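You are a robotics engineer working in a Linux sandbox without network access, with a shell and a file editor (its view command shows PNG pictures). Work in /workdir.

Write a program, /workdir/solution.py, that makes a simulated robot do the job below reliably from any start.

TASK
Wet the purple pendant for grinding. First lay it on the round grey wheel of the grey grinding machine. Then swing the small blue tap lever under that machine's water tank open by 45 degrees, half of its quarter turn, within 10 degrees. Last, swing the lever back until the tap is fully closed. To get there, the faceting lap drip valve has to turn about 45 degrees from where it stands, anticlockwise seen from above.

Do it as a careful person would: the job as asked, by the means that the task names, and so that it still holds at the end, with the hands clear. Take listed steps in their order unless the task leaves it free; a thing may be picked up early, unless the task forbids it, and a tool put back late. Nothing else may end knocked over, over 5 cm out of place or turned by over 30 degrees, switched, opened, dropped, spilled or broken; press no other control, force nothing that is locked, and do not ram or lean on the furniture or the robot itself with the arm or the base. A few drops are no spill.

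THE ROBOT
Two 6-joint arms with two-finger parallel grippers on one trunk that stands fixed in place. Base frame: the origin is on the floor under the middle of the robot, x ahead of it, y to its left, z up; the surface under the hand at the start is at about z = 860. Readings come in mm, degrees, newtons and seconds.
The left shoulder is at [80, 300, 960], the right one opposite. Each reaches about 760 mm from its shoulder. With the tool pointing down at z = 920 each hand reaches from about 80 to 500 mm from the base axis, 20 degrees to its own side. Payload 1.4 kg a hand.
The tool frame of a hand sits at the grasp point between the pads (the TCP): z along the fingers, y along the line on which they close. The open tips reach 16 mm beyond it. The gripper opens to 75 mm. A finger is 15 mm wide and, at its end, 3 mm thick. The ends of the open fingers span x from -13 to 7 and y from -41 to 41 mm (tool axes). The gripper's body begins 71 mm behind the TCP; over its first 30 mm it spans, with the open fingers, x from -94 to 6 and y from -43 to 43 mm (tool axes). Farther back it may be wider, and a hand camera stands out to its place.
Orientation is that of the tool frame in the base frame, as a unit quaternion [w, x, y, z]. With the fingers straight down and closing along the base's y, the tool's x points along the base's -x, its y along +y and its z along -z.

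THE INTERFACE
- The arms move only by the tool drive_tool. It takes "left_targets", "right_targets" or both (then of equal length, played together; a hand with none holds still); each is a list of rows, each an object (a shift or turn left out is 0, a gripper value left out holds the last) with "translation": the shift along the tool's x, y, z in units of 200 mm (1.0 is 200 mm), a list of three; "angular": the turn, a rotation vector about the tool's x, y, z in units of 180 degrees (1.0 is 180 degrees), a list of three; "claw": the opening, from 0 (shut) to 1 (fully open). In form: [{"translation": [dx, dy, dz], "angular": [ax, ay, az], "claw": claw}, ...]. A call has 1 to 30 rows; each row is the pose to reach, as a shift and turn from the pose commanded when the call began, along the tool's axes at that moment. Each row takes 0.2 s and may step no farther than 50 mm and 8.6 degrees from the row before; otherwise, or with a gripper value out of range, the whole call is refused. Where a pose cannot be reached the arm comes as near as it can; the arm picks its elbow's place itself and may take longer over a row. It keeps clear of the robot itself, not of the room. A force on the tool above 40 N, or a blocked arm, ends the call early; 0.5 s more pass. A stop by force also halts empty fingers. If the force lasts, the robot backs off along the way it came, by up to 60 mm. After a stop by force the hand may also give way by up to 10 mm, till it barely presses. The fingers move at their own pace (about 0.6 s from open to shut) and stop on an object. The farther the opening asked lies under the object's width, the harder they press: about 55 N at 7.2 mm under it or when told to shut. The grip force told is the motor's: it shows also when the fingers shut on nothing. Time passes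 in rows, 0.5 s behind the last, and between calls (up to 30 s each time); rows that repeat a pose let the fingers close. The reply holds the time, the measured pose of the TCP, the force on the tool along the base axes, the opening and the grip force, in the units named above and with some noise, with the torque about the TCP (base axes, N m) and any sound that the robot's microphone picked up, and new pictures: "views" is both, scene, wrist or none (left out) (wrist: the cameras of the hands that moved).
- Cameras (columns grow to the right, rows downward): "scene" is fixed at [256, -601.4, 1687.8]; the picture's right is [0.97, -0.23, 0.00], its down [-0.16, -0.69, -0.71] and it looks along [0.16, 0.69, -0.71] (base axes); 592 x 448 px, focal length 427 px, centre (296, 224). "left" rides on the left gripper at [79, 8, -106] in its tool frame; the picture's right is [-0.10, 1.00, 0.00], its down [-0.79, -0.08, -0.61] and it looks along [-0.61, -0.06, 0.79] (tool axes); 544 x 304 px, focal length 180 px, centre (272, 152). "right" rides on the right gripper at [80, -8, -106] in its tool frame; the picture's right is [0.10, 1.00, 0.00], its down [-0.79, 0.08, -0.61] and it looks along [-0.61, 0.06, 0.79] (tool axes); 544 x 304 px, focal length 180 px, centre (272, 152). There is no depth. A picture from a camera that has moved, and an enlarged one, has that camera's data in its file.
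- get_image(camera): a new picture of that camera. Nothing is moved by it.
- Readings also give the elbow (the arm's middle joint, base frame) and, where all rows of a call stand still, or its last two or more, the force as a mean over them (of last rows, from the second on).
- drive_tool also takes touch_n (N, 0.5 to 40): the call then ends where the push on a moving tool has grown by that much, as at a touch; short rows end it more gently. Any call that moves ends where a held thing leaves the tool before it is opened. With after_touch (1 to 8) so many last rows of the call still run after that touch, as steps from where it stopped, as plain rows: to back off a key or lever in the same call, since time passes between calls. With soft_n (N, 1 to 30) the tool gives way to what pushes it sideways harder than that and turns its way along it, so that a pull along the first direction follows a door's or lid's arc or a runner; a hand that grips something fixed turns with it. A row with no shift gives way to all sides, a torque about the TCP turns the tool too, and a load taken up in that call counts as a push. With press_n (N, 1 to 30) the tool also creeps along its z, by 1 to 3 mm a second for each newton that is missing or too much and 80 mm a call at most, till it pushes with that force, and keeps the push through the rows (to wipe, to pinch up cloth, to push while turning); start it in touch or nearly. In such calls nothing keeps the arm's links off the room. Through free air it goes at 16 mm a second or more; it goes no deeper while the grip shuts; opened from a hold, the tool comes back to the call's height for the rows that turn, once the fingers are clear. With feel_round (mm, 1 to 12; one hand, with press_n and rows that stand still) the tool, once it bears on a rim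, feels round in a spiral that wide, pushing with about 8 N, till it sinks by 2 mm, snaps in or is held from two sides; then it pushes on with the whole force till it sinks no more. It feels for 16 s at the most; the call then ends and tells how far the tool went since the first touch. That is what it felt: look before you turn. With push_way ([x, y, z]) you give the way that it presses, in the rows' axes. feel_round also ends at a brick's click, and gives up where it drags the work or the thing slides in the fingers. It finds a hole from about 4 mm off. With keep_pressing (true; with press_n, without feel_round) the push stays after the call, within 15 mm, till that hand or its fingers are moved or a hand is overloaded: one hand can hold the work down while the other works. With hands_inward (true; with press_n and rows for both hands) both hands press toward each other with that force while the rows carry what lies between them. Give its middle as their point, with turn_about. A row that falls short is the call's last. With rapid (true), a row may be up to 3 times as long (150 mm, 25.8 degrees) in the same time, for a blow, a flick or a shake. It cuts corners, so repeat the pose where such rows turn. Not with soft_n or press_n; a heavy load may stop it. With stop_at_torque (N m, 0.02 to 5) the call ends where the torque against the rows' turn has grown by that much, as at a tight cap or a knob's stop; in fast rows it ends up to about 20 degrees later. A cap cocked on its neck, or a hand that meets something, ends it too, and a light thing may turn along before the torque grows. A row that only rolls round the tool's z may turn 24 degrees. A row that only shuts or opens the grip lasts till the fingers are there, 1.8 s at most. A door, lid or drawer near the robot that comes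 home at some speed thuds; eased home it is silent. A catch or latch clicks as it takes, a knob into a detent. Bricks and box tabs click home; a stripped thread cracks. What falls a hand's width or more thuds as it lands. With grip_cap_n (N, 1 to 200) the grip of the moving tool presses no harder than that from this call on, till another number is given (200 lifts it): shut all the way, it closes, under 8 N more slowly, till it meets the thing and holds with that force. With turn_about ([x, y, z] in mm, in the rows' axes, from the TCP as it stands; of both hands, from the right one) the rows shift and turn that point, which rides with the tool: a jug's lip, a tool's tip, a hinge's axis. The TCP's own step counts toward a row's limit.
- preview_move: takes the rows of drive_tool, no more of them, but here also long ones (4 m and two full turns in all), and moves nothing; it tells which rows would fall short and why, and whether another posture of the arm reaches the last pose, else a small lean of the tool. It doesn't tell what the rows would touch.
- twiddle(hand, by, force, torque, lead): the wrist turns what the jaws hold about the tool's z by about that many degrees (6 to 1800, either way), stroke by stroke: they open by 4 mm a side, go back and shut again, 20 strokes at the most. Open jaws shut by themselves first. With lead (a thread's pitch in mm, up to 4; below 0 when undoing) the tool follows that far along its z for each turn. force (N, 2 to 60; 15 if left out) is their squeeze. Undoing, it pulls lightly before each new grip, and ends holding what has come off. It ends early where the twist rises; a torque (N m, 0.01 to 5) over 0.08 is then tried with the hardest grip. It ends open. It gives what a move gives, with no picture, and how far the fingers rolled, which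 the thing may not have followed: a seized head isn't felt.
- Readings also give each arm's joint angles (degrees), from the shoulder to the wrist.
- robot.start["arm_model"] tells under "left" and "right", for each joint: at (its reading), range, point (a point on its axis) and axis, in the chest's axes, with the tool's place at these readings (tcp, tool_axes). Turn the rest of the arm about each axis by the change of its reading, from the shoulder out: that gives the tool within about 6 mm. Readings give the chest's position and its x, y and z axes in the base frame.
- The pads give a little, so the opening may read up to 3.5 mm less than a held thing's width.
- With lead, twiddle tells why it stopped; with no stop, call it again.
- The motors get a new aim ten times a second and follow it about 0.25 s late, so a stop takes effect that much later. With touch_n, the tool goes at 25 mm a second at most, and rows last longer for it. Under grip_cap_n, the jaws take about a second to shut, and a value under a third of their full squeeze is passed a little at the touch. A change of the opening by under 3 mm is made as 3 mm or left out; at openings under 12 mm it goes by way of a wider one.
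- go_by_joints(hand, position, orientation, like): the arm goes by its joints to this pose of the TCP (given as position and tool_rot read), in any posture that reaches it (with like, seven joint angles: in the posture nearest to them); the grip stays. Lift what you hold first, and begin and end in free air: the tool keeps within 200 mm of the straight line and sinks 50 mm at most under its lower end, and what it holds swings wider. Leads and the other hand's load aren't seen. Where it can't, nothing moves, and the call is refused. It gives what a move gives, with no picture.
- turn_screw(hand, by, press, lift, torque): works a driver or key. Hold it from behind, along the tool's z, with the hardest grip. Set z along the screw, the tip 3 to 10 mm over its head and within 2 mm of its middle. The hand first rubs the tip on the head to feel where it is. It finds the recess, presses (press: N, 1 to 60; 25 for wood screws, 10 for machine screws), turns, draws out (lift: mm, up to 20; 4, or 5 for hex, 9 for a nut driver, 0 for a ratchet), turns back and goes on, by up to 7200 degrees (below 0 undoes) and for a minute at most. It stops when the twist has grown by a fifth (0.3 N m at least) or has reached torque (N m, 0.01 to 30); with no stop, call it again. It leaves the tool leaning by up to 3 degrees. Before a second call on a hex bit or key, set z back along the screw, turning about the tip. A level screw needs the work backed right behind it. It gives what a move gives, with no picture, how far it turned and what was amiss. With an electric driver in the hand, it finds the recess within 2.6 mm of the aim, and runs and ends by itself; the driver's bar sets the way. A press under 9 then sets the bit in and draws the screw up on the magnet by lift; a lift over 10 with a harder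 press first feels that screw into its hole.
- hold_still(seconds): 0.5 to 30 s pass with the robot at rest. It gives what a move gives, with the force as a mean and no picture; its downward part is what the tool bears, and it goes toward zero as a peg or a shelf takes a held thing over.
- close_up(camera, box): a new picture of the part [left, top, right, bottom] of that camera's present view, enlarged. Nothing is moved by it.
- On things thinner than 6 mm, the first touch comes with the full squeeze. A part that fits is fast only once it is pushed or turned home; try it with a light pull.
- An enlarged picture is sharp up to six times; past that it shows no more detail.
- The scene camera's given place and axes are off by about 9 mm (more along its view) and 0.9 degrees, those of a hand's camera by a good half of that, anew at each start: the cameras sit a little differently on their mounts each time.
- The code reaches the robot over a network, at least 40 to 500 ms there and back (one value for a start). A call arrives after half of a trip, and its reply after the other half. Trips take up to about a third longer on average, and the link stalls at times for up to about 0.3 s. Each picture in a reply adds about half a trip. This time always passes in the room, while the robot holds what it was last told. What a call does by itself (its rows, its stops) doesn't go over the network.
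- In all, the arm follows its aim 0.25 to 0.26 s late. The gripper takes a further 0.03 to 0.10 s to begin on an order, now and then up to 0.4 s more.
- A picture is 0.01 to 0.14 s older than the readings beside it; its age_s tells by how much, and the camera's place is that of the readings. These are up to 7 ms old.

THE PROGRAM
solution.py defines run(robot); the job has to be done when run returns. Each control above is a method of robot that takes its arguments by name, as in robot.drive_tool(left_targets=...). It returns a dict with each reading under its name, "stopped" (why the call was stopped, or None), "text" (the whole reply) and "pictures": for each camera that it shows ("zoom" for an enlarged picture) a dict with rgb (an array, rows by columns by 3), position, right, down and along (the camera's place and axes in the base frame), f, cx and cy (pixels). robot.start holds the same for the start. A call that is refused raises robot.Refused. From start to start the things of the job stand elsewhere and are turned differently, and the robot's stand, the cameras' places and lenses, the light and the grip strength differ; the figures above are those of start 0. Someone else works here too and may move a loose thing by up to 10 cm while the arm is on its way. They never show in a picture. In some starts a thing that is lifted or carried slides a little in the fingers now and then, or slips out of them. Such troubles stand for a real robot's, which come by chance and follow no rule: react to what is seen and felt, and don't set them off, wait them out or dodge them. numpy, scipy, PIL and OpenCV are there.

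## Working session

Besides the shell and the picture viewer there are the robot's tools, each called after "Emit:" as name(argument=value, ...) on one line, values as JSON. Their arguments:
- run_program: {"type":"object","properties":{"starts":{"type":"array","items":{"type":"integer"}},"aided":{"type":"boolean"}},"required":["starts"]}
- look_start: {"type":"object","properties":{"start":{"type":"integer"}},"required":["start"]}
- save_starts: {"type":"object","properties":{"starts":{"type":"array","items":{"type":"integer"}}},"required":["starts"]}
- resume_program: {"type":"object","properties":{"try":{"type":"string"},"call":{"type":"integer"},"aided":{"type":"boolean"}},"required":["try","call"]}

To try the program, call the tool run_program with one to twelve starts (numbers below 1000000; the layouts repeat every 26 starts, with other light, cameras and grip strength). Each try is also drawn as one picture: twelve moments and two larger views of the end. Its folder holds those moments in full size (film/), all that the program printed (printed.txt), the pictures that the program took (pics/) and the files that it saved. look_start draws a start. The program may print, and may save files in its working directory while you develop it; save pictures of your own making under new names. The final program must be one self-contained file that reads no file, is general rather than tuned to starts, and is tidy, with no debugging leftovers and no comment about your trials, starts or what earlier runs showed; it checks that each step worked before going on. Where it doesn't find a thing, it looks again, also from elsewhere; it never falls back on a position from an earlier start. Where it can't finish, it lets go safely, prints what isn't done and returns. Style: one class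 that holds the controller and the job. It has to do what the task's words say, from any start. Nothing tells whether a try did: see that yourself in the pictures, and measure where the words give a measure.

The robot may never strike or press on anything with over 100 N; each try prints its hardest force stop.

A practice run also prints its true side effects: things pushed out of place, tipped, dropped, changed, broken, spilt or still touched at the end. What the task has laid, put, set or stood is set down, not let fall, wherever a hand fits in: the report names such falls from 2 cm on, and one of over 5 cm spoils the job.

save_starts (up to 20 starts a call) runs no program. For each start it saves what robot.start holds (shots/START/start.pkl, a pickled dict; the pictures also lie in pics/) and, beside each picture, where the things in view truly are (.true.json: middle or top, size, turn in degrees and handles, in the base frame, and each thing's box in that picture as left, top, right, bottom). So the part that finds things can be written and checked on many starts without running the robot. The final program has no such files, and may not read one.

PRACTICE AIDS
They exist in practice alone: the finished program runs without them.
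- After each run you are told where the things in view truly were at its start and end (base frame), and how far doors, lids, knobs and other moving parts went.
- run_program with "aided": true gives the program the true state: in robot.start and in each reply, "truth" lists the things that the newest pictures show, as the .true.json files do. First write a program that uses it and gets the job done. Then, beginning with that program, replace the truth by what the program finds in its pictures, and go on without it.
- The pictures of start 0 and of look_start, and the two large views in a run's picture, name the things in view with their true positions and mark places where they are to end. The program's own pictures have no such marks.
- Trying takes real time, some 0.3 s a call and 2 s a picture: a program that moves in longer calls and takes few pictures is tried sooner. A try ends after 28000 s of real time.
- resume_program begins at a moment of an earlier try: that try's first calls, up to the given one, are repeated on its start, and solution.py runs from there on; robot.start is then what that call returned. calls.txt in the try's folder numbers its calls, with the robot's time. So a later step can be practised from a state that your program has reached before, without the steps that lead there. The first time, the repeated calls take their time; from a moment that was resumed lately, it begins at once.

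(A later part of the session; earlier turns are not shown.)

View /workdir/a.png

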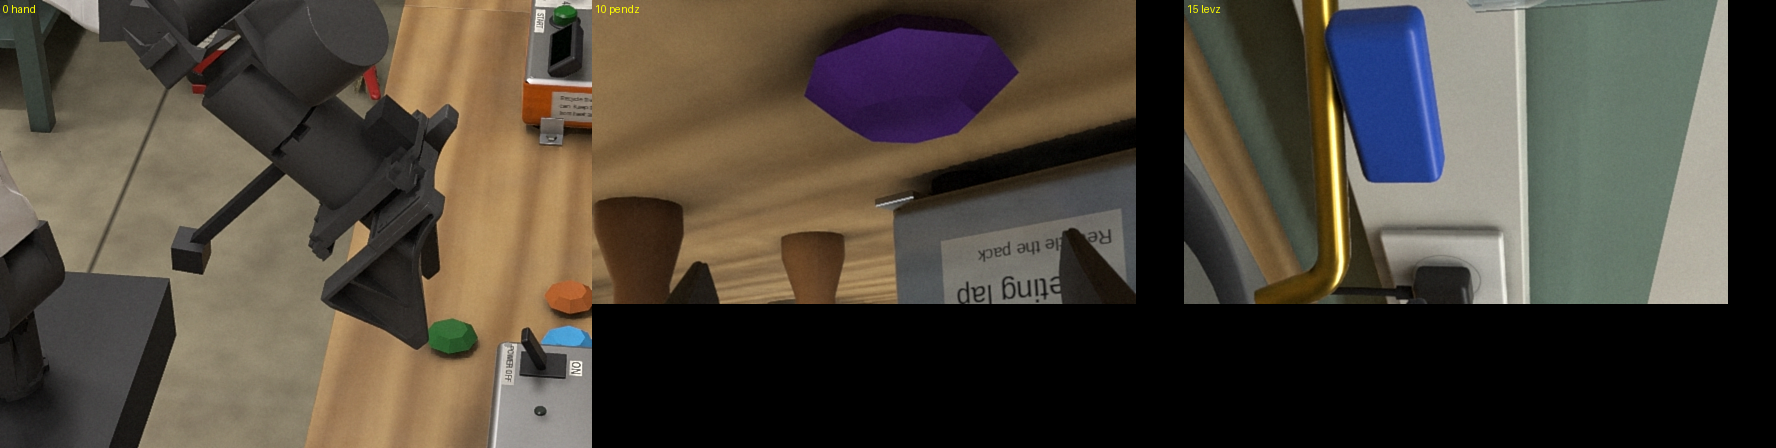

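View /workdir/b.png

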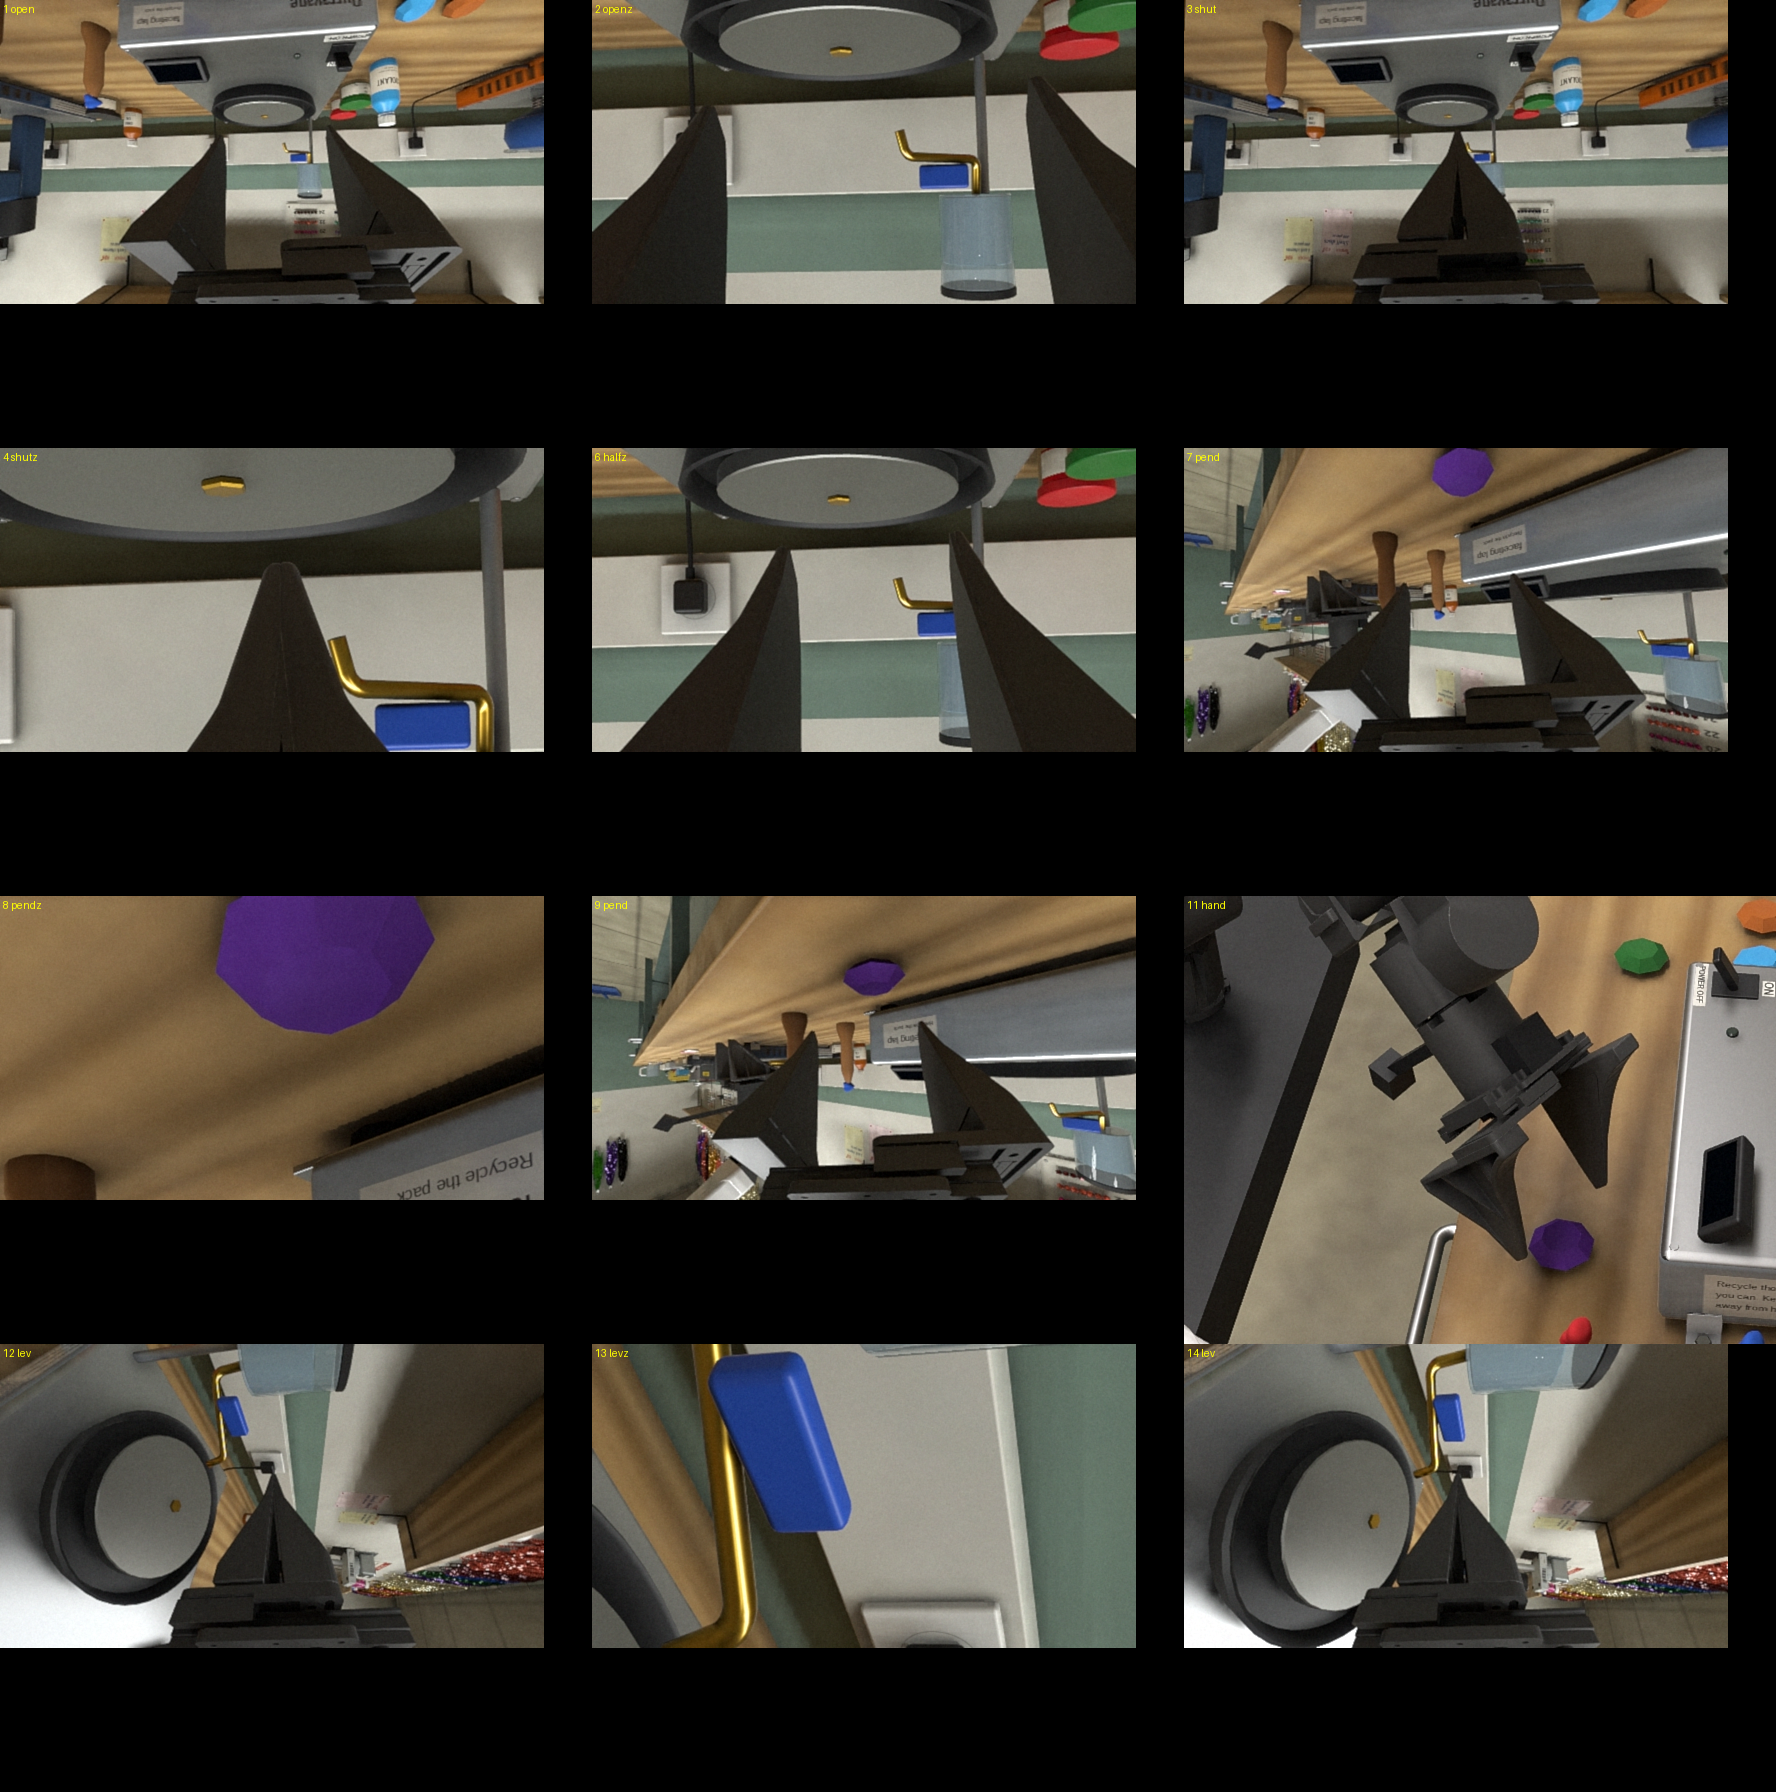

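```bash
cd /workdir; cat > ov.py <<'E'
import pickle,numpy as np,cv2
from scipy.spatial.transform import Rotation as Ro
def proj(c,p):
    d=(np.asarray(p,float)-c['position']); z=d@c['along']
    return np.stack([c['cx']+c['f']*(d@c['right'])/z,c['cy']+c['f']*(d@c['down'])/z],-1)
def pose(st,h='left'):
    q=st[h+'_tool_rot']; return np.array(st[h+'_position']),Ro.from_quat([*q[1:],q[0]]).as_matrix()
if __name__=='__main__':
  L=pickle.load(open('runs/005_start20/log.pkl','rb'))
  ims=[]
  for i in (0,5,11,16):
    c=L[i]['pic']; im=cv2.resize(c['rgb'][...,::-1],None,fx=1.5,fy=1.5); p,R=pose(L[i]['state']); g=L[i]['state']['left_finger_gap']/2
    def poly(P,col):
        cv2.polylines(im,[np.round(proj(c,p+np.array(P,float)@R.T)*1.5*16).astype(np.int32)],True,col,1,cv2.LINE_AA,4)
    for s in (1,-1):
        poly([[7,s*g,16],[-8,s*g,16],[-8,s*(g+3),16],[7,s*(g+3),16]],(0,255,0))
        poly([[7,s*g,16],[7,s*g,-60],[-70,s*g,-60]],(0,255,0))
    poly([[6,43,-71],[6,-43,-71],[-94,-43,-71],[-94,43,-71]],(0,255,255))
    poly([[79,8,-106],[0,0,0]],(0,0,255))
    poly([[-43,0,-240],[-43,0,0]],(255,0,0))
    ims.append(im)
  cv2.imwrite('a.png',np.vstack([np.hstack(ims[:2]),np.hstack(ims[2:])]))
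  for i in (1,3,12):
    c=L[i]['pic'];p,R=pose(L[i]['state']); print(((c['position']-p)@R).round(1),[(c[k]@R).round(3) for k in('right','down','along')],c['f'])
E
python3 ov.py
```

```text
[  80.1    7.4 -105.9] [array([-0.097,  0.995, -0.001]), array([-0.787, -0.077, -0.612]), array([-0.609, -0.059,  0.791])] 179.9
[  80.1    7.5 -106. ] [array([-0.097,  0.995, -0.002]), array([-0.786, -0.078, -0.613]), array([-0.61 , -0.058,  0.79 ])] 179.9
[  79.3    7.2 -106. ] [array([-0.098,  0.995, -0.   ]), array([-0.787, -0.077, -0.612]), array([-0.609, -0.06 ,  0.791])] 179.9
```

View /workdir/a.png

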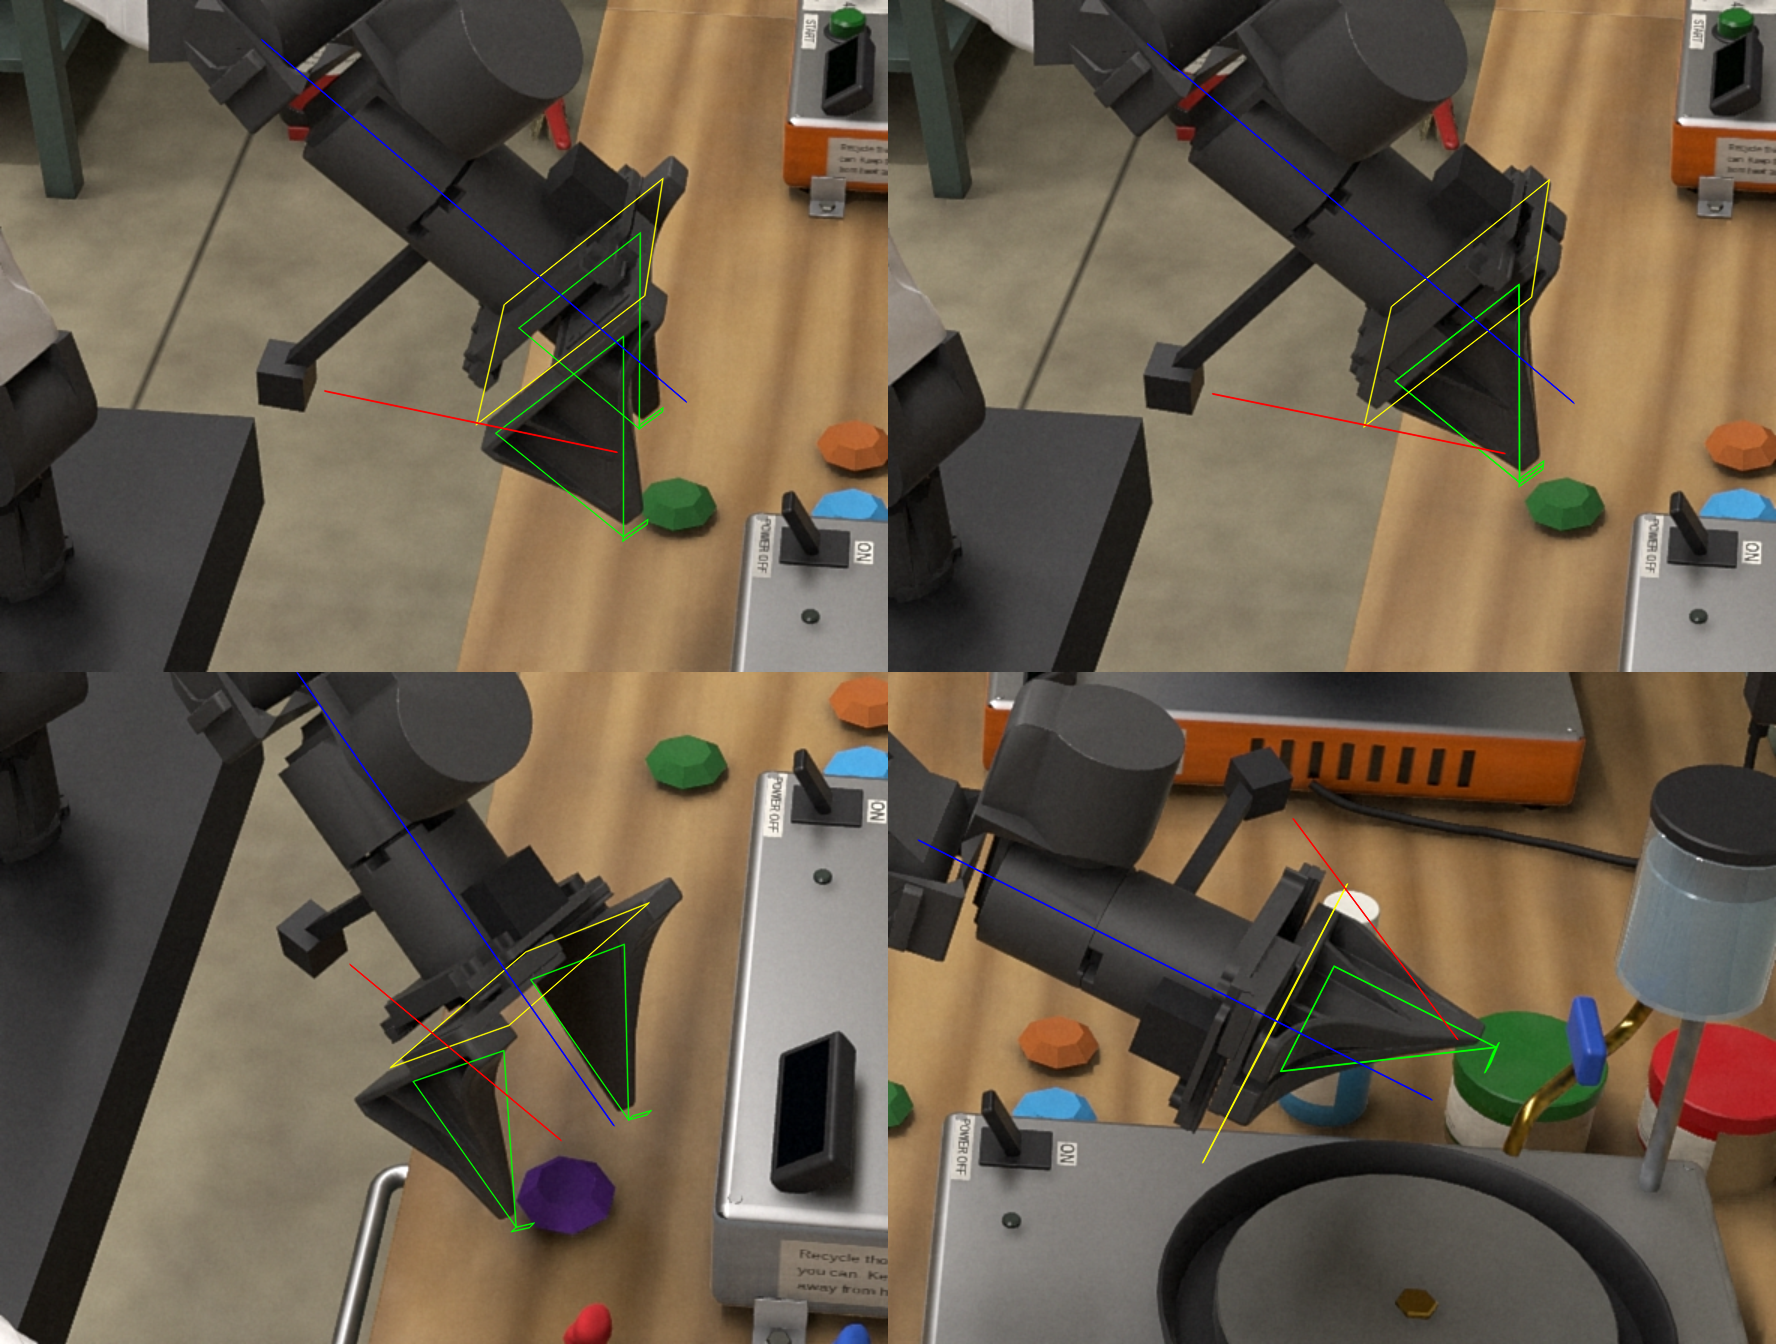

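```bash
cd /workdir; cat > t2.py <<'E'
import pickle,numpy as np,cv2
from ov import *
tiles=[]
for s in range(0,26):
    d=pickle.load(open(f'shots/{s}/start.pkl','rb'))
    c=d['pictures']['left']; tiles.append(cv2.resize(c['rgb'][100:200,190:370,::-1],None,fx=1.6,fy=1.6))
    if s<8: print(s,c['f'],d['pictures']['right']['f'],c['rgb'].shape)
tiles+= [tiles[0]*0]*4
A=np.vstack([np.hstack(tiles[i*6:i*6+6]) for i in range(5)])
L=pickle.load(open('runs/005_start20/log.pkl','rb'))
def rect(i,fn,us,vs):
    c=L[i]['pic'];p,R=pose(L[i]['state'])
    U,V=np.meshgrid(us,vs); P=fn(U,V); uv=proj(c,p+P@R.T).astype(np.float32)
    im=cv2.remap(c['rgb'][...,::-1],uv[...,0]-.5,uv[...,1]-.5,cv2.INTER_LINEAR)
    im=(255*(im/255.)**0.5).astype(np.uint8)
    for k,u in enumerate(us):
        if abs(u-round(u/10)*10)<0.05: im[::4,k]=(0,0,255) if abs(u)<0.1 else (0,255,255)
    for k,v in enumerate(vs):
        if abs(v-round(v/10)*10)<0.05: im[k,::4]=(0,0,255) if abs(v)<0.1 else (0,255,255)
    return im
zs=np.arange(30,-90,-0.25); us=np.arange(-54,54,0.25)
B=np.hstack([rect(3,lambda U,V:np.stack([7+0*U,U,V],-1),us,zs),rect(4,lambda U,V:np.stack([7+0*U,U,V],-1),us,zs),
 rect(2,lambda U,V:np.stack([U,0*U-37.5,V],-1),us-30,zs),rect(2,lambda U,V:np.stack([U,0*U+37.5,V],-1),us-30,zs)])
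cv2.imwrite('a.png',np.vstack([A,B]))
E
python3 t2.py
```

```text
0 179.9 179.9 (304, 544, 3)
1 179.9 179.9 (304, 544, 3)
2 179.9 179.9 (304, 544, 3)
3 179.9 179.9 (304, 544, 3)
4 179.9 179.9 (304, 544, 3)
5 179.9 179.9 (304, 544, 3)
6 179.9 179.9 (304, 544, 3)
7 179.9 179.9 (304, 544, 3)
```

View /workdir/a.png

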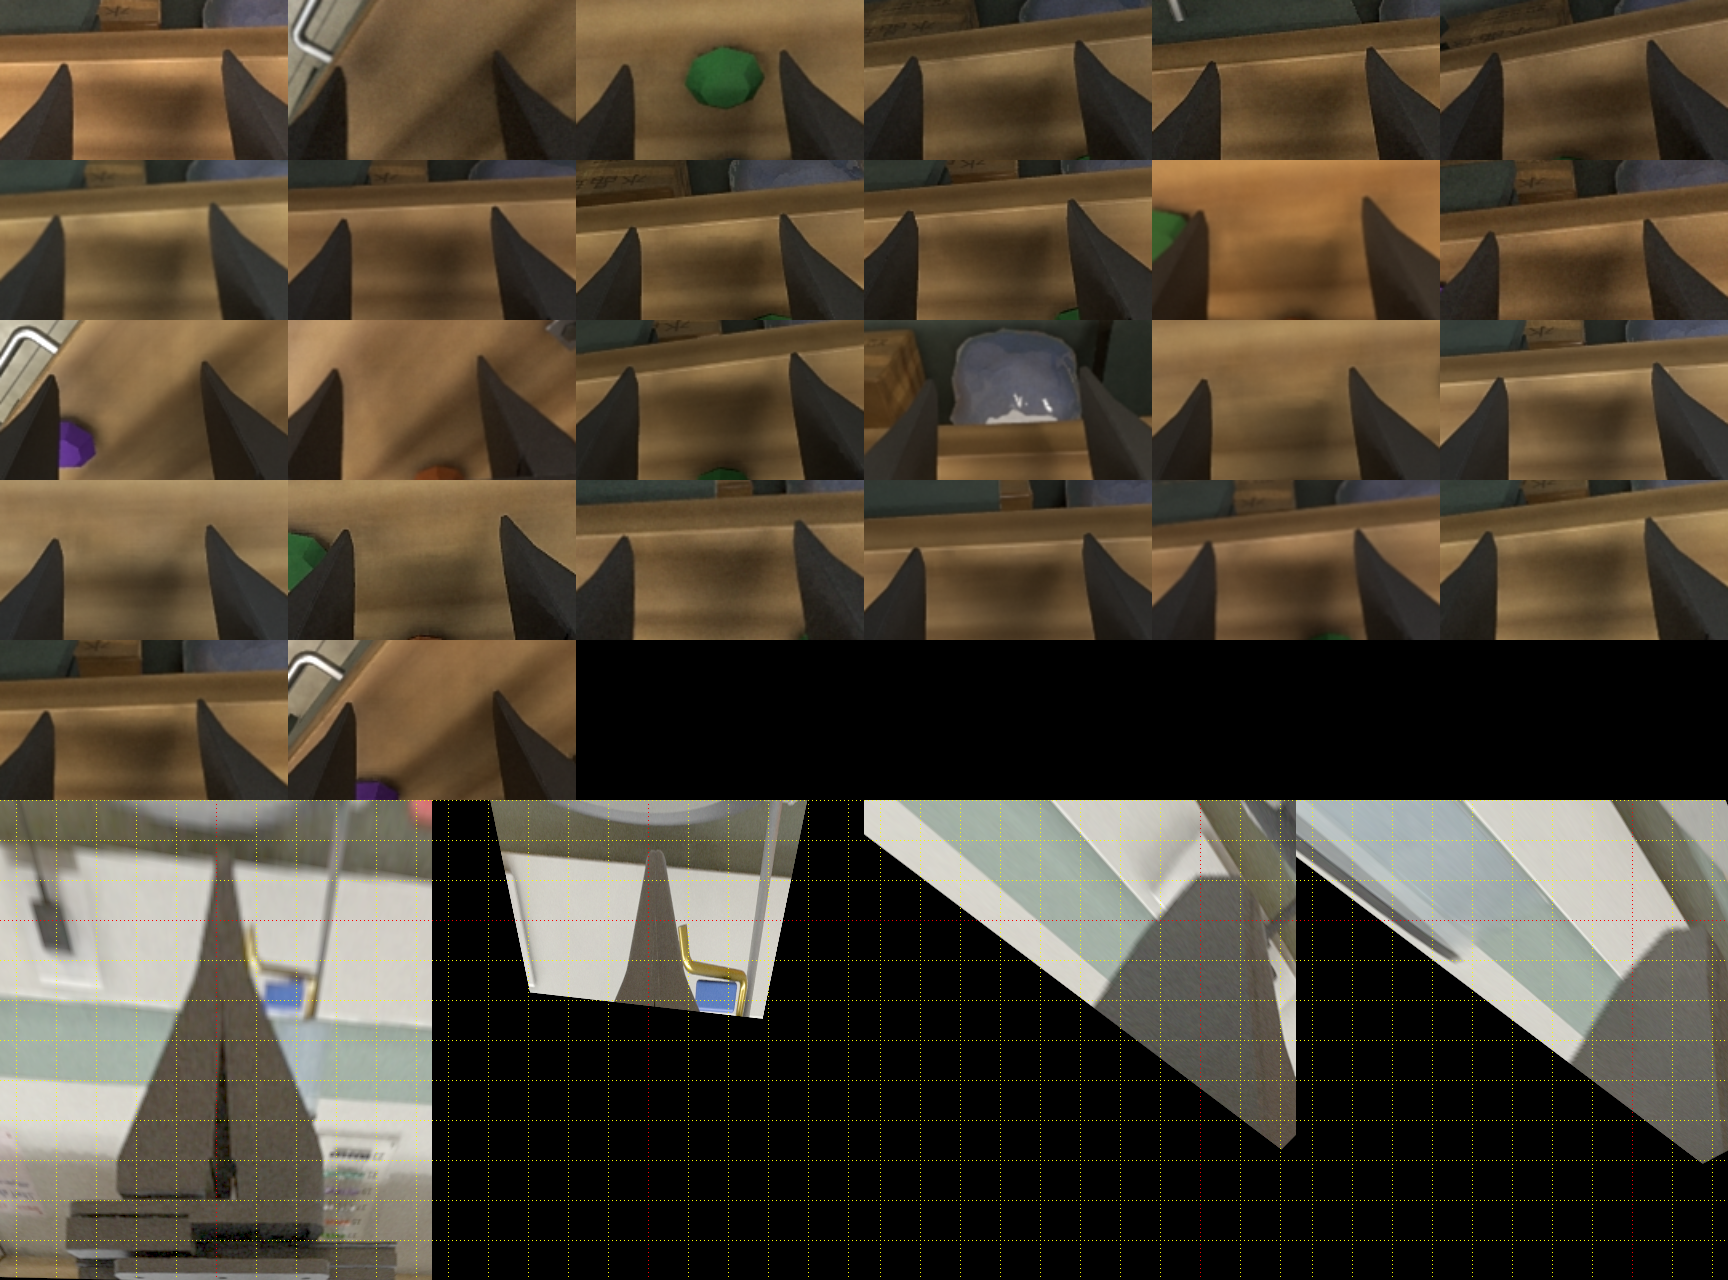

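```bash
cd /workdir; cat > t3.py <<'E'
import pickle,json,numpy as np,cv2
for s in range(26):
    d=pickle.load(open(f'shots/{s}/start.pkl','rb')); im=d['pictures']['scene']['rgb']
    hsv=cv2.cvtColor(im.astype(np.float32)/255,cv2.COLOR_RGB2HSV)
    T=json.load(open(f'shots/{s}/pics/000_scene.true.json'))['things']
    o=f'{s:2d}'
    for nm,lo,hi in(('dull pendant',240,320),('faceting lap drip valve',200,255)):
        t=[t for t in T if t['name']==nm][0]
        if 'box' not in t: o+=' nobox';continue
        l,tp,r,b=t['box']; h=hsv[tp:b+1,l:r+1].reshape(-1,3); h=h[(h[:,0]>lo)&(h[:,0]<hi)&(h[:,1]>0.35)]
        o+=f' | n={len(h):3d} H'+str(np.percentile(h[:,0],[10,50,90]).round())+' S%.2f V%.2f'%(np.median(h[:,1]),np.median(h[:,2])) if len(h) else ' | none'
    t=[t for t in T if t['name']=='faceting lap wheel'][0]; l,tp,r,b=t['box']; u=(l+r)//2; v=(tp+b)//2
    o+=' wheel '+str(np.median(im[v-8:v+8,u-12:u+12].reshape(-1,3),0))
    print(o)
E
python3 t3.py
```

```text
 0 | n=162 H[271. 272. 289.] S0.62 V0.59 | n= 72 H[226. 229. 241.] S0.62 V0.52 wheel [95. 90. 82.]
 1 | n=193 H[274. 275. 292.] S0.62 V0.55 | n= 83 H[226. 228. 238.] S0.60 V0.47 wheel [90. 82. 74.]
 2 | n=258 H[270. 271. 283.] S0.63 V0.55 | n=191 H[225. 227. 232.] S0.67 V0.49 wheel [93. 89. 82.]
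 3 | n=238 H[271. 273. 287.] S0.61 V0.50 | n=115 H[225. 226. 239.] S0.64 V0.42 wheel [78. 74. 65.]
 4 | n=329 H[269. 270. 277.] S0.63 V0.42 | n=223 H[224. 226. 234.] S0.67 V0.44 wheel [78. 74. 67.]
 5 | n=180 H[268. 269. 281.] S0.63 V0.58 | n=190 H[225. 226. 231.] S0.70 V0.49 wheel [89. 87. 81.]
 6 | n=334 H[271. 273. 282.] S0.62 V0.50 | n=210 H[224. 226. 231.] S0.66 V0.47 wheel [89. 85. 75.]
 7 | n=107 H[271. 274. 290.] S0.53 V0.47 | n=180 H[225. 226. 230.] S0.63 V0.46 wheel [88. 82. 73.]
 8 | n=218 H[267. 269. 281.] S0.62 V0.55 | n=152 H[225. 226. 231.] S0.67 V0.47 wheel [88. 86. 79.]
 9 | n=237 H[270. 271. 286.] S0.63 V0.48 | n=158 H[224. 225. 232.] S0.70 V0.45 wheel [80. 78. 69.]
10 | n=207 H[276. 278. 296.] S0.60 V0.51 | n=197 H[224. 225. 231.] S0.64 V0.46 wheel [97.  90.5 76. ]
11 | n=251 H[271. 273. 290.] S0.62 V0.54 | n=142 H[225. 227. 235.] S0.61 V0.54 wheel [96. 91. 83.]
12 | n=289 H[267. 268. 277.] S0.63 V0.52 | n=140 H[224. 226. 231.] S0.64 V0.54 wheel [95. 95. 87.]
13 | n=266 H[274. 275. 287.] S0.61 V0.56 | n=158 H[227. 229. 234.] S0.58 V0.55 wheel [141. 129. 119.]
14 | n=172 H[272. 273. 293.] S0.61 V0.49 | n= 84 H[225. 227. 241.] S0.62 V0.45 wheel [83. 79. 70.]
15 | n=226 H[272. 274. 287.] S0.61 V0.49 | n=156 H[223. 225. 234.] S0.62 V0.45 wheel [88. 83. 73.]
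16 | n=180 H[276. 277. 299.] S0.61 V0.53 | n=110 H[225. 226. 237.] S0.63 V0.45 wheel [89. 82. 71.]
17 | n=236 H[267. 269. 277.] S0.63 V0.63 | n=187 H[224. 225. 227.] S0.68 V0.56 wheel [96. 94. 86.]
18 | n=493 H[263. 265. 268.] S0.65 V0.56 | n=366 H[224. 225. 228.] S0.68 V0.58 wheel [136. 140. 139.]
19 | n=284 H[271. 272. 280.] S0.63 V0.48 | n=125 H[225. 226. 233.] S0.65 V0.43 wheel [79. 76. 68.]
20 | n=336 H[269. 270. 278.] S0.63 V0.58 | n=146 H[218. 226. 231.] S0.63 V0.54 wheel [102.  98.  91.]
21 | n=138 H[272. 273. 292.] S0.62 V0.47 | n= 60 H[226. 229. 240.] S0.60 V0.44 wheel [78. 74. 66.]
22 | n=232 H[267. 268. 281.] S0.62 V0.48 | n=189 H[224. 226. 231.] S0.71 V0.44 wheel [74. 73. 68.]
23 | n=311 H[271. 272. 283.] S0.62 V0.53 | n=336 H[224. 225. 229.] S0.65 V0.50 wheel [109. 105.  95.]
24 | n=446 H[276. 278. 292.] S0.61 V0.43 | n=270 H[224. 226. 232.] S0.65 V0.41 wheel [82. 75. 64.]
25 | n=294 H[275. 278. 295.] S0.62 V0.41 | n=143 H[215. 224. 228.] S0.63 V0.48 wheel [103.  94.  83.]
```

```bash
cd /workdir; cat > t4.py <<'E'
import pickle,json,numpy as np,cv2,itertools
from scipy.optimize import least_squares
from scipy.spatial.transform import Rotation as Ro
from scipy.ndimage import map_coordinates
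from ov import proj
np.set_printoptions(suppress=True,precision=2,linewidth=150)
def load(f):
    c={k:np.array(v) for k,v in json.load(open(f+'.json')).items()}; c['rgb']=cv2.imread(f+'.png')[...,::-1]; return c
def mask(c,lo,hi,s=0.35):
    hsv=cv2.cvtColor(cv2.GaussianBlur(c['rgb'].astype(np.float32)/255,(0,0),0.8),cv2.COLOR_RGB2HSV)
    m=((hsv[...,0]>lo)&(hsv[...,0]<hi)&(hsv[...,1]>s)&(hsv[...,2]>0.05)).astype(np.uint8)
    n,lab,st,_=cv2.connectedComponentsWithStats(m); return (lab==1+np.argmax(st[1:,4])).astype(np.uint8)
def sd(P,uv):
    h=uv[cv2.convexHull(uv.astype(np.float32),returnPoints=False)[:,0]]
    e=np.roll(h,-1,0)-h; l=np.linalg.norm(e,axis=1); k=l>1e-3; n=np.stack([e[k,1],-e[k,0]],1)/l[k,None]
    D=P@n.T-(n*h[k]).sum(1); return D.max(1),n[D.argmax(1)]
def outline(c,m):
    P=max(cv2.findContours(m,cv2.RETR_EXTERNAL,cv2.CHAIN_APPROX_NONE)[0],key=len)[:,0].astype(float)
    d,n=sd(P,P); H,W=m.shape; k=(d>-1.5)&(P.min(1)>2)&(P[:,0]<W-3)&(P[:,1]<H-3); P=P[k];n=n[k]
    t=np.arange(-4,4.01,0.5); Q=P[:,None]+t[:,None]*n[:,None]
    pr=np.stack([map_coordinates(c['rgb'][...,i].astype(float),[Q[...,1],Q[...,0]],order=1,mode='nearest') for i in range(3)],-1)
    g=(np.diff(pr,axis=1)**2).sum(-1)**2; off=(g*(t[1:]+t[:-1])/2).sum(1)/(g.sum(1)+1e-9)
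    return P+off[:,None]*n+0.5
def box(a,b,c,r):
    u=np.array([v for v in itertools.product((0,.5,1),repeat=3) if max(v)==1]); u/=np.linalg.norm(u,axis=1)[:,None]
    return np.vstack([(np.array([a,b,c])/2-r+r*u)*s for s in itertools.product((1,-1),repeat=3)])
def gem(hg,rt,rb,hg2):
    a=np.arange(8)*np.pi/4
    return np.vstack([np.stack([r*np.cos(a),r*np.sin(a),z+0*a],1) for r,z in((rb,-7),(20,hg-7),(20,hg2-7),(rt,7))])
def joint(views,model,s0,tag):
    n=len(s0)
    def res(x):
        r=[]
        for i,(c,P,p,yaw,sig) in enumerate(views):
            e=x[n+6*i:n+6*i+6]; M=model(*x[:n])@(Ro.from_rotvec(e[3:],degrees=True)*Ro.from_euler('z',yaw,degrees=True)).as_matrix().T+p+e[:3]
            r+=[sd(P,proj(c,M))[0],e/sig*5]
        return np.concatenate(r)
    x0=np.r_[s0,np.zeros(6*len(views))]
    for i,(c,P,p,yaw,sig) in enumerate(views):
        u=(P.max(0)+P.min(0))/2; z=(p-c['position'])@c['along']
        x0[n+6*i:n+6*i+3]=c['position']+z*(c['along']+(u[0]-c['cx'])/c['f']*c['right']+(u[1]-c['cy'])/c['f']*c['down'])-p
    o=least_squares(res,x0,loss='soft_l1',f_scale=0.7,diff_step=None)
    o=least_squares(res,o.x,loss='cauchy',f_scale=1)
    print(tag,o.x[:n],np.median(np.abs(o.fun))); print(o.x[n:].reshape(-1,6)); return o.x
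if __name__=='__main__':
    L=pickle.load(open('runs/005_start20/log.pkl','rb'))
    S=np.array([15,15,15,1,1,1.]); Wr=np.array([15,15,15,5,5,5.])
    V=[]
    for s,p in((4,(725,285)),(11,(725,185)),(18,(775,185)),(23,(725,185))):
        c=load(f'runs/004_start{s}/pics/003_zoom'); V.append((c,outline(c,mask(c,212,245)),np.array([*p,1048.]),0,S))
    for i in (13,15): c=L[i]['pic']; V.append((c,outline(c,mask(c,212,245)),np.array([725,235,1048.]),0,Wr))
    joint(V,box,[9,40,16,2.5],'lever')
    V=[]
    for s,p,y in((11,(357,211),4),(18,(378,187),-86),(23,(376,-58),91)):
        c=load(f'runs/004_start{s}/pics/001_zoom'); V.append((c,outline(c,mask(c,255,330)),np.array([*p,867.]),y,S))
    for i in (10,7,9): c=L[i]['pic']; V.append((c,outline(c,mask(c,255,330)),np.array([383,77,867.]),-120,Wr))
    joint(V,gem,[5,11,11,7],'gem')
E
python3 t4.py
```

```text
lever [ 9.94 39.86 19.8   3.03] 0.16914150707525266
[[-12.93  21.17   0.64  -0.08   0.02   0.24]
 [-14.23   0.66 -15.4   -0.19   0.32  -0.29]
 [  3.79  -2.56   6.72   0.01   0.9    0.98]
 [  3.39   8.28  -0.61  -0.04  -0.43  -0.72]
 [  5.63   8.93 -17.88   0.99   2.01  -0.13]
 [  6.38   8.12 -15.37   1.75   2.48   0.94]]
gem [ 6.7  12.75 -4.58  7.91] 0.19349438541792097
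[[ -9.83 -72.18  46.13  -1.32   0.71  -0.02]
 [ 34.04  11.86  91.91   0.73  -0.11   1.36]
 [ 11.22  64.98  68.09   1.8   -0.61  -1.07]
 [-10.01  19.19  -5.71  -0.07  -2.13  -1.85]
 [-13.14  23.06  -0.58   4.06   3.54  -0.07]
 [-10.07  19.23  -5.25   3.03   1.63  -0.33]]
```

```bash
cd /workdir; cat > t5.py <<'E'
from t4 import *
L=pickle.load(open('runs/005_start20/log.pkl','rb'))
S=np.array([3,3,3,1,1,1.])*[4,4,4,1,1,1]; Wr=np.array([15,15,15,5,5,5.])
V=[]
for s,p,y in((11,(357,211),4),(18,(378,187),-86),(23,(376,-58),91)):
    c=load(f'runs/004_start{s}/pics/001_zoom'); V.append((c,outline(c,mask(c,255,300,0.5)),np.array([*p,867.]),y,S))
for i in (10,): c=L[i]['pic']; V.append((c,outline(c,mask(c,255,330)),np.array([383,77,867.]),-120,Wr))
g=lambda hg,rt,rb:gem(hg,rt,rb,hg)
x=joint(V,g,[7,11,11],'gem')
ims=[]
for i,(c,P,p,yaw,sig) in enumerate(V):
    e=x[3+6*i:9+6*i]; M=g(*x[:3])@(Ro.from_rotvec(e[3:],degrees=True)*Ro.from_euler('z',yaw,degrees=True)).as_matrix().T+p+e[:3]
    uv=proj(c,M); o=uv.mean(0)-[120,80]; k=3.6
    im=cv2.warpAffine(np.ascontiguousarray((255*(c['rgb'][...,::-1]/255.)**0.6).astype(np.uint8)),np.array([[k,0,(0.5-o[0])*k],[0,k,(0.5-o[1])*k]]),(864,576))
    for q in uv: cv2.circle(im,tuple(((q-o)*k).round().astype(int)),3,(0,255,0),-1)
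    for q in P[::4]: cv2.circle(im,tuple(((q-o)*k).round().astype(int)),1,(0,255,255),-1)
    ims.append(im)
cv2.imwrite('a.png',np.vstack([np.hstack(ims[:2]),np.hstack(ims[2:])]))
# wheel
def grey(c,seed):
    im=cv2.GaussianBlur(c['rgb'],(0,0),1); m=np.zeros((im.shape[0]+2,im.shape[1]+2),np.uint8)
    v=int(im[seed[1],seed[0]].mean()*0.2)
    cv2.floodFill(im,m,seed,0,(v,)*3,(v,)*3,4|cv2.FLOODFILL_FIXED_RANGE|cv2.FLOODFILL_MASK_ONLY|256); return m[1:-1,1:-1].copy()
a=np.linspace(0,2*np.pi,90,endpoint=False)
disc=lambda r:np.stack([r*np.cos(a),r*np.sin(a),0*a],1)
for s,p,seed in((4,(660,210),(270,280)),(11,(660,110),(270,260)),(18,(710,110),(330,200)),(23,(660,110),(330,230))):
    c=load(f'runs/004_start{s}/pics/002_zoom'); joint([(c,outline(c,grey(c,seed)),np.array([*p,957.]),0,np.array([1,1,1,1,1,1.])*[2,2,2,1,1,1])],disc,[85],'wheel')
E
python3 t5.py
```

```text
gem [ 9.19 -2.15 30.46] 0.15544218775280427
[[ -34.21  363.87 -275.04    0.04    0.77   -0.04]
 [-135.16 -111.84 -335.03   -0.03    0.96    1.34]
 [ -33.88 -219.64 -342.13    0.39   -0.29   -1.1 ]
 [  37.1   -10.8   -27.94   -1.09   -3.39   -1.64]]
wheel [84.57] 0.19125131376819127
[[-12.87  20.89  -0.01   0.07   0.27   0.  ]]
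wheel [84.37] 0.1915057969806071
[[-15.18  -0.01 -14.23  -0.04   0.61   0.01]]
wheel [84.41] 0.16573655915837548
[[ 4.2  -7.11  0.01 -0.43  0.71  0.  ]]
wheel [83.35] 0.2525189147914233
[[ 3.1  11.97  0.   -0.23 -0.57 -0.01]]
```

View /workdir/a.png

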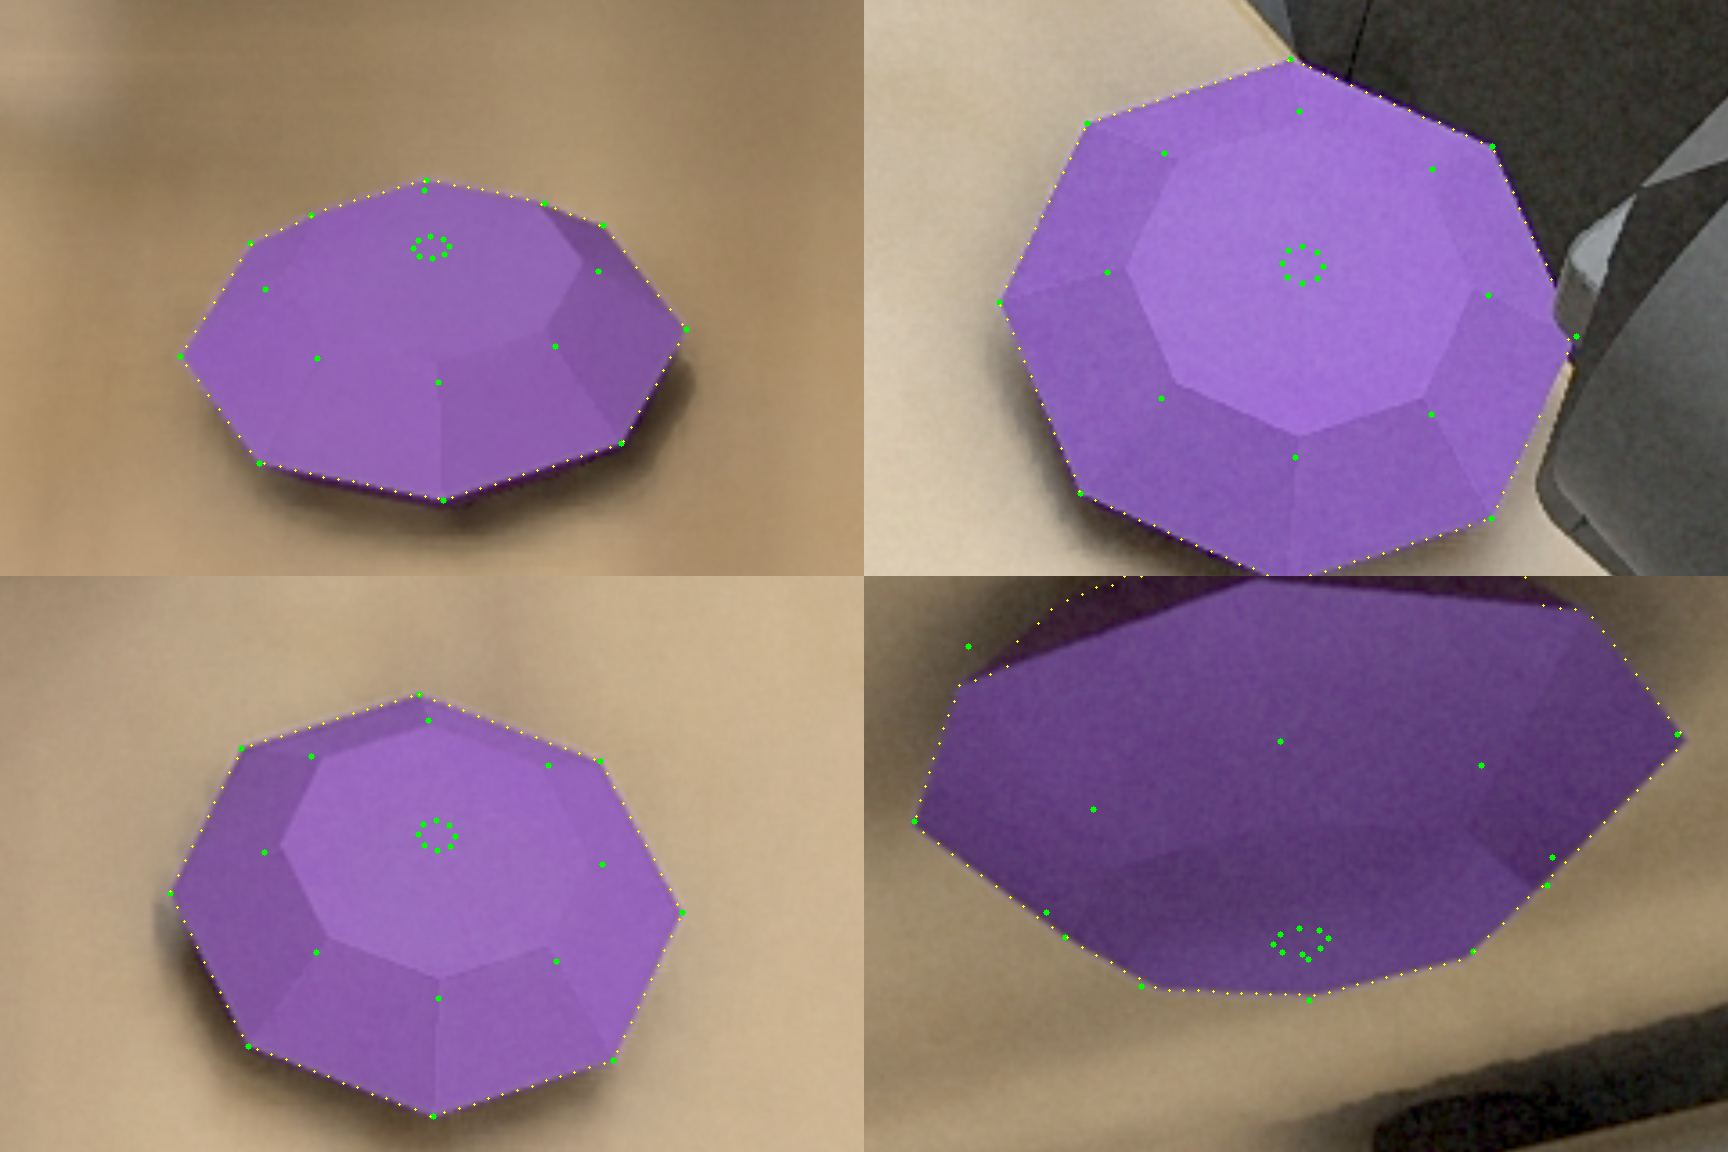

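```bash
cd /workdir; cat > t6.py <<'E'
from t4 import *
def soft(r,s): return np.sign(r)*s*np.sqrt(np.log1p((r/s)**2))
def joint(views,model,s0,tag):
    n=len(s0)
    def res(x,s):
        r=[]
        for i,(c,P,p,yaw,sig) in enumerate(views):
            e=x[n+6*i:n+6*i+6]; M=model(*x[:n])@(Ro.from_rotvec(e[3:],degrees=True)*Ro.from_euler('z',yaw,degrees=True)).as_matrix().T+p+e[:3]
            r+=[soft(sd(P,proj(c,M))[0],s),e/sig*3]
        return np.concatenate(r)
    x=np.r_[s0,np.zeros(6*len(views))]
    for i,(c,P,p,yaw,sig) in enumerate(views):
        u=(P.max(0)+P.min(0))/2; z=(p-c['position'])@c['along']
        x[n+6*i:n+6*i+3]=c['position']+z*(c['along']+(u[0]-c['cx'])/c['f']*c['right']+(u[1]-c['cy'])/c['f']*c['down'])-p
    for s in(10,2,0.7): o=least_squares(res,x,args=(s,)); x=o.x
    print(tag,o.x[:n],np.median(np.abs(o.fun))); print(o.x[n:].reshape(-1,6)); return o.x
L=pickle.load(open('runs/005_start20/log.pkl','rb'))
S=np.array([8,8,8,.6,.6,.6]); Wr=np.array([15,15,15,5,5,5.])
V=[]
for s,p,y in((11,(357,211),4),(18,(378,187),-86),(23,(376,-58),91)):
    c=load(f'runs/004_start{s}/pics/001_zoom'); V.append((c,outline(c,mask(c,255,290,0.5)),np.array([*p,867.]),y,S))
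c=L[10]['pic']; V2=V+[(c,outline(c,mask(c,255,340)),np.array([383,77,867.]),-120,Wr)]
V.append((c,outline(c,mask(c,255,282)),np.array([383,77,867.]),-120,Wr))
joint(V,lambda hg,rt:gem(hg,rt,1,hg)[8:],[5,12],'crown')
joint(V2,lambda hg,rb:gem(hg,12,rb,hg),[5,14],'gem')
# fingers: crops
A=[cv2.resize((255*(L[i]['pic']['rgb'][...,::-1]/255.)**0.55).astype(np.uint8),None,fx=1.6,fy=1.6) for i in (2,6,4,10)]
cv2.imwrite('a.png',np.vstack([np.hstack(A[:2]),np.hstack(A[2:])]))
for i in (2,6,4): print({k:L[i]['pic'][k] for k in('f','cx','cy')},L[i]['state']['left_finger_gap'])
E
python3 t6.py
```

```text
crown [ 6.93 12.01] 0.8385911808883589
[[-11.61 -12.54   1.06   0.77  -0.21  -0.04]
 [  4.96 -11.74  13.49  -0.26   0.24   0.22]
 [  2.24  19.72   1.34  -0.68   0.18  -0.04]
 [-12.56  20.91  -3.43   3.26   2.12  -0.11]]
gem [ 6.67 12.23] 0.9117408046844363
[[-11.58 -12.49   1.7    0.41   0.09  -0.01]
 [  4.87 -11.81  13.51  -0.26   0.24   0.22]
 [  2.2   19.55   1.36  -0.67   0.18  -0.04]
 [-12.28  20.72  -3.47   3.64   2.7   -0.13]]
{'f': 543.7, 'cx': 272.0, 'cy': 158.0} 75.1
{'f': 543.7, 'cx': 272.0, 'cy': 158.0} 38.0
{'f': 1051.8, 'cx': 272.0, 'cy': 245.5} 0.0
```

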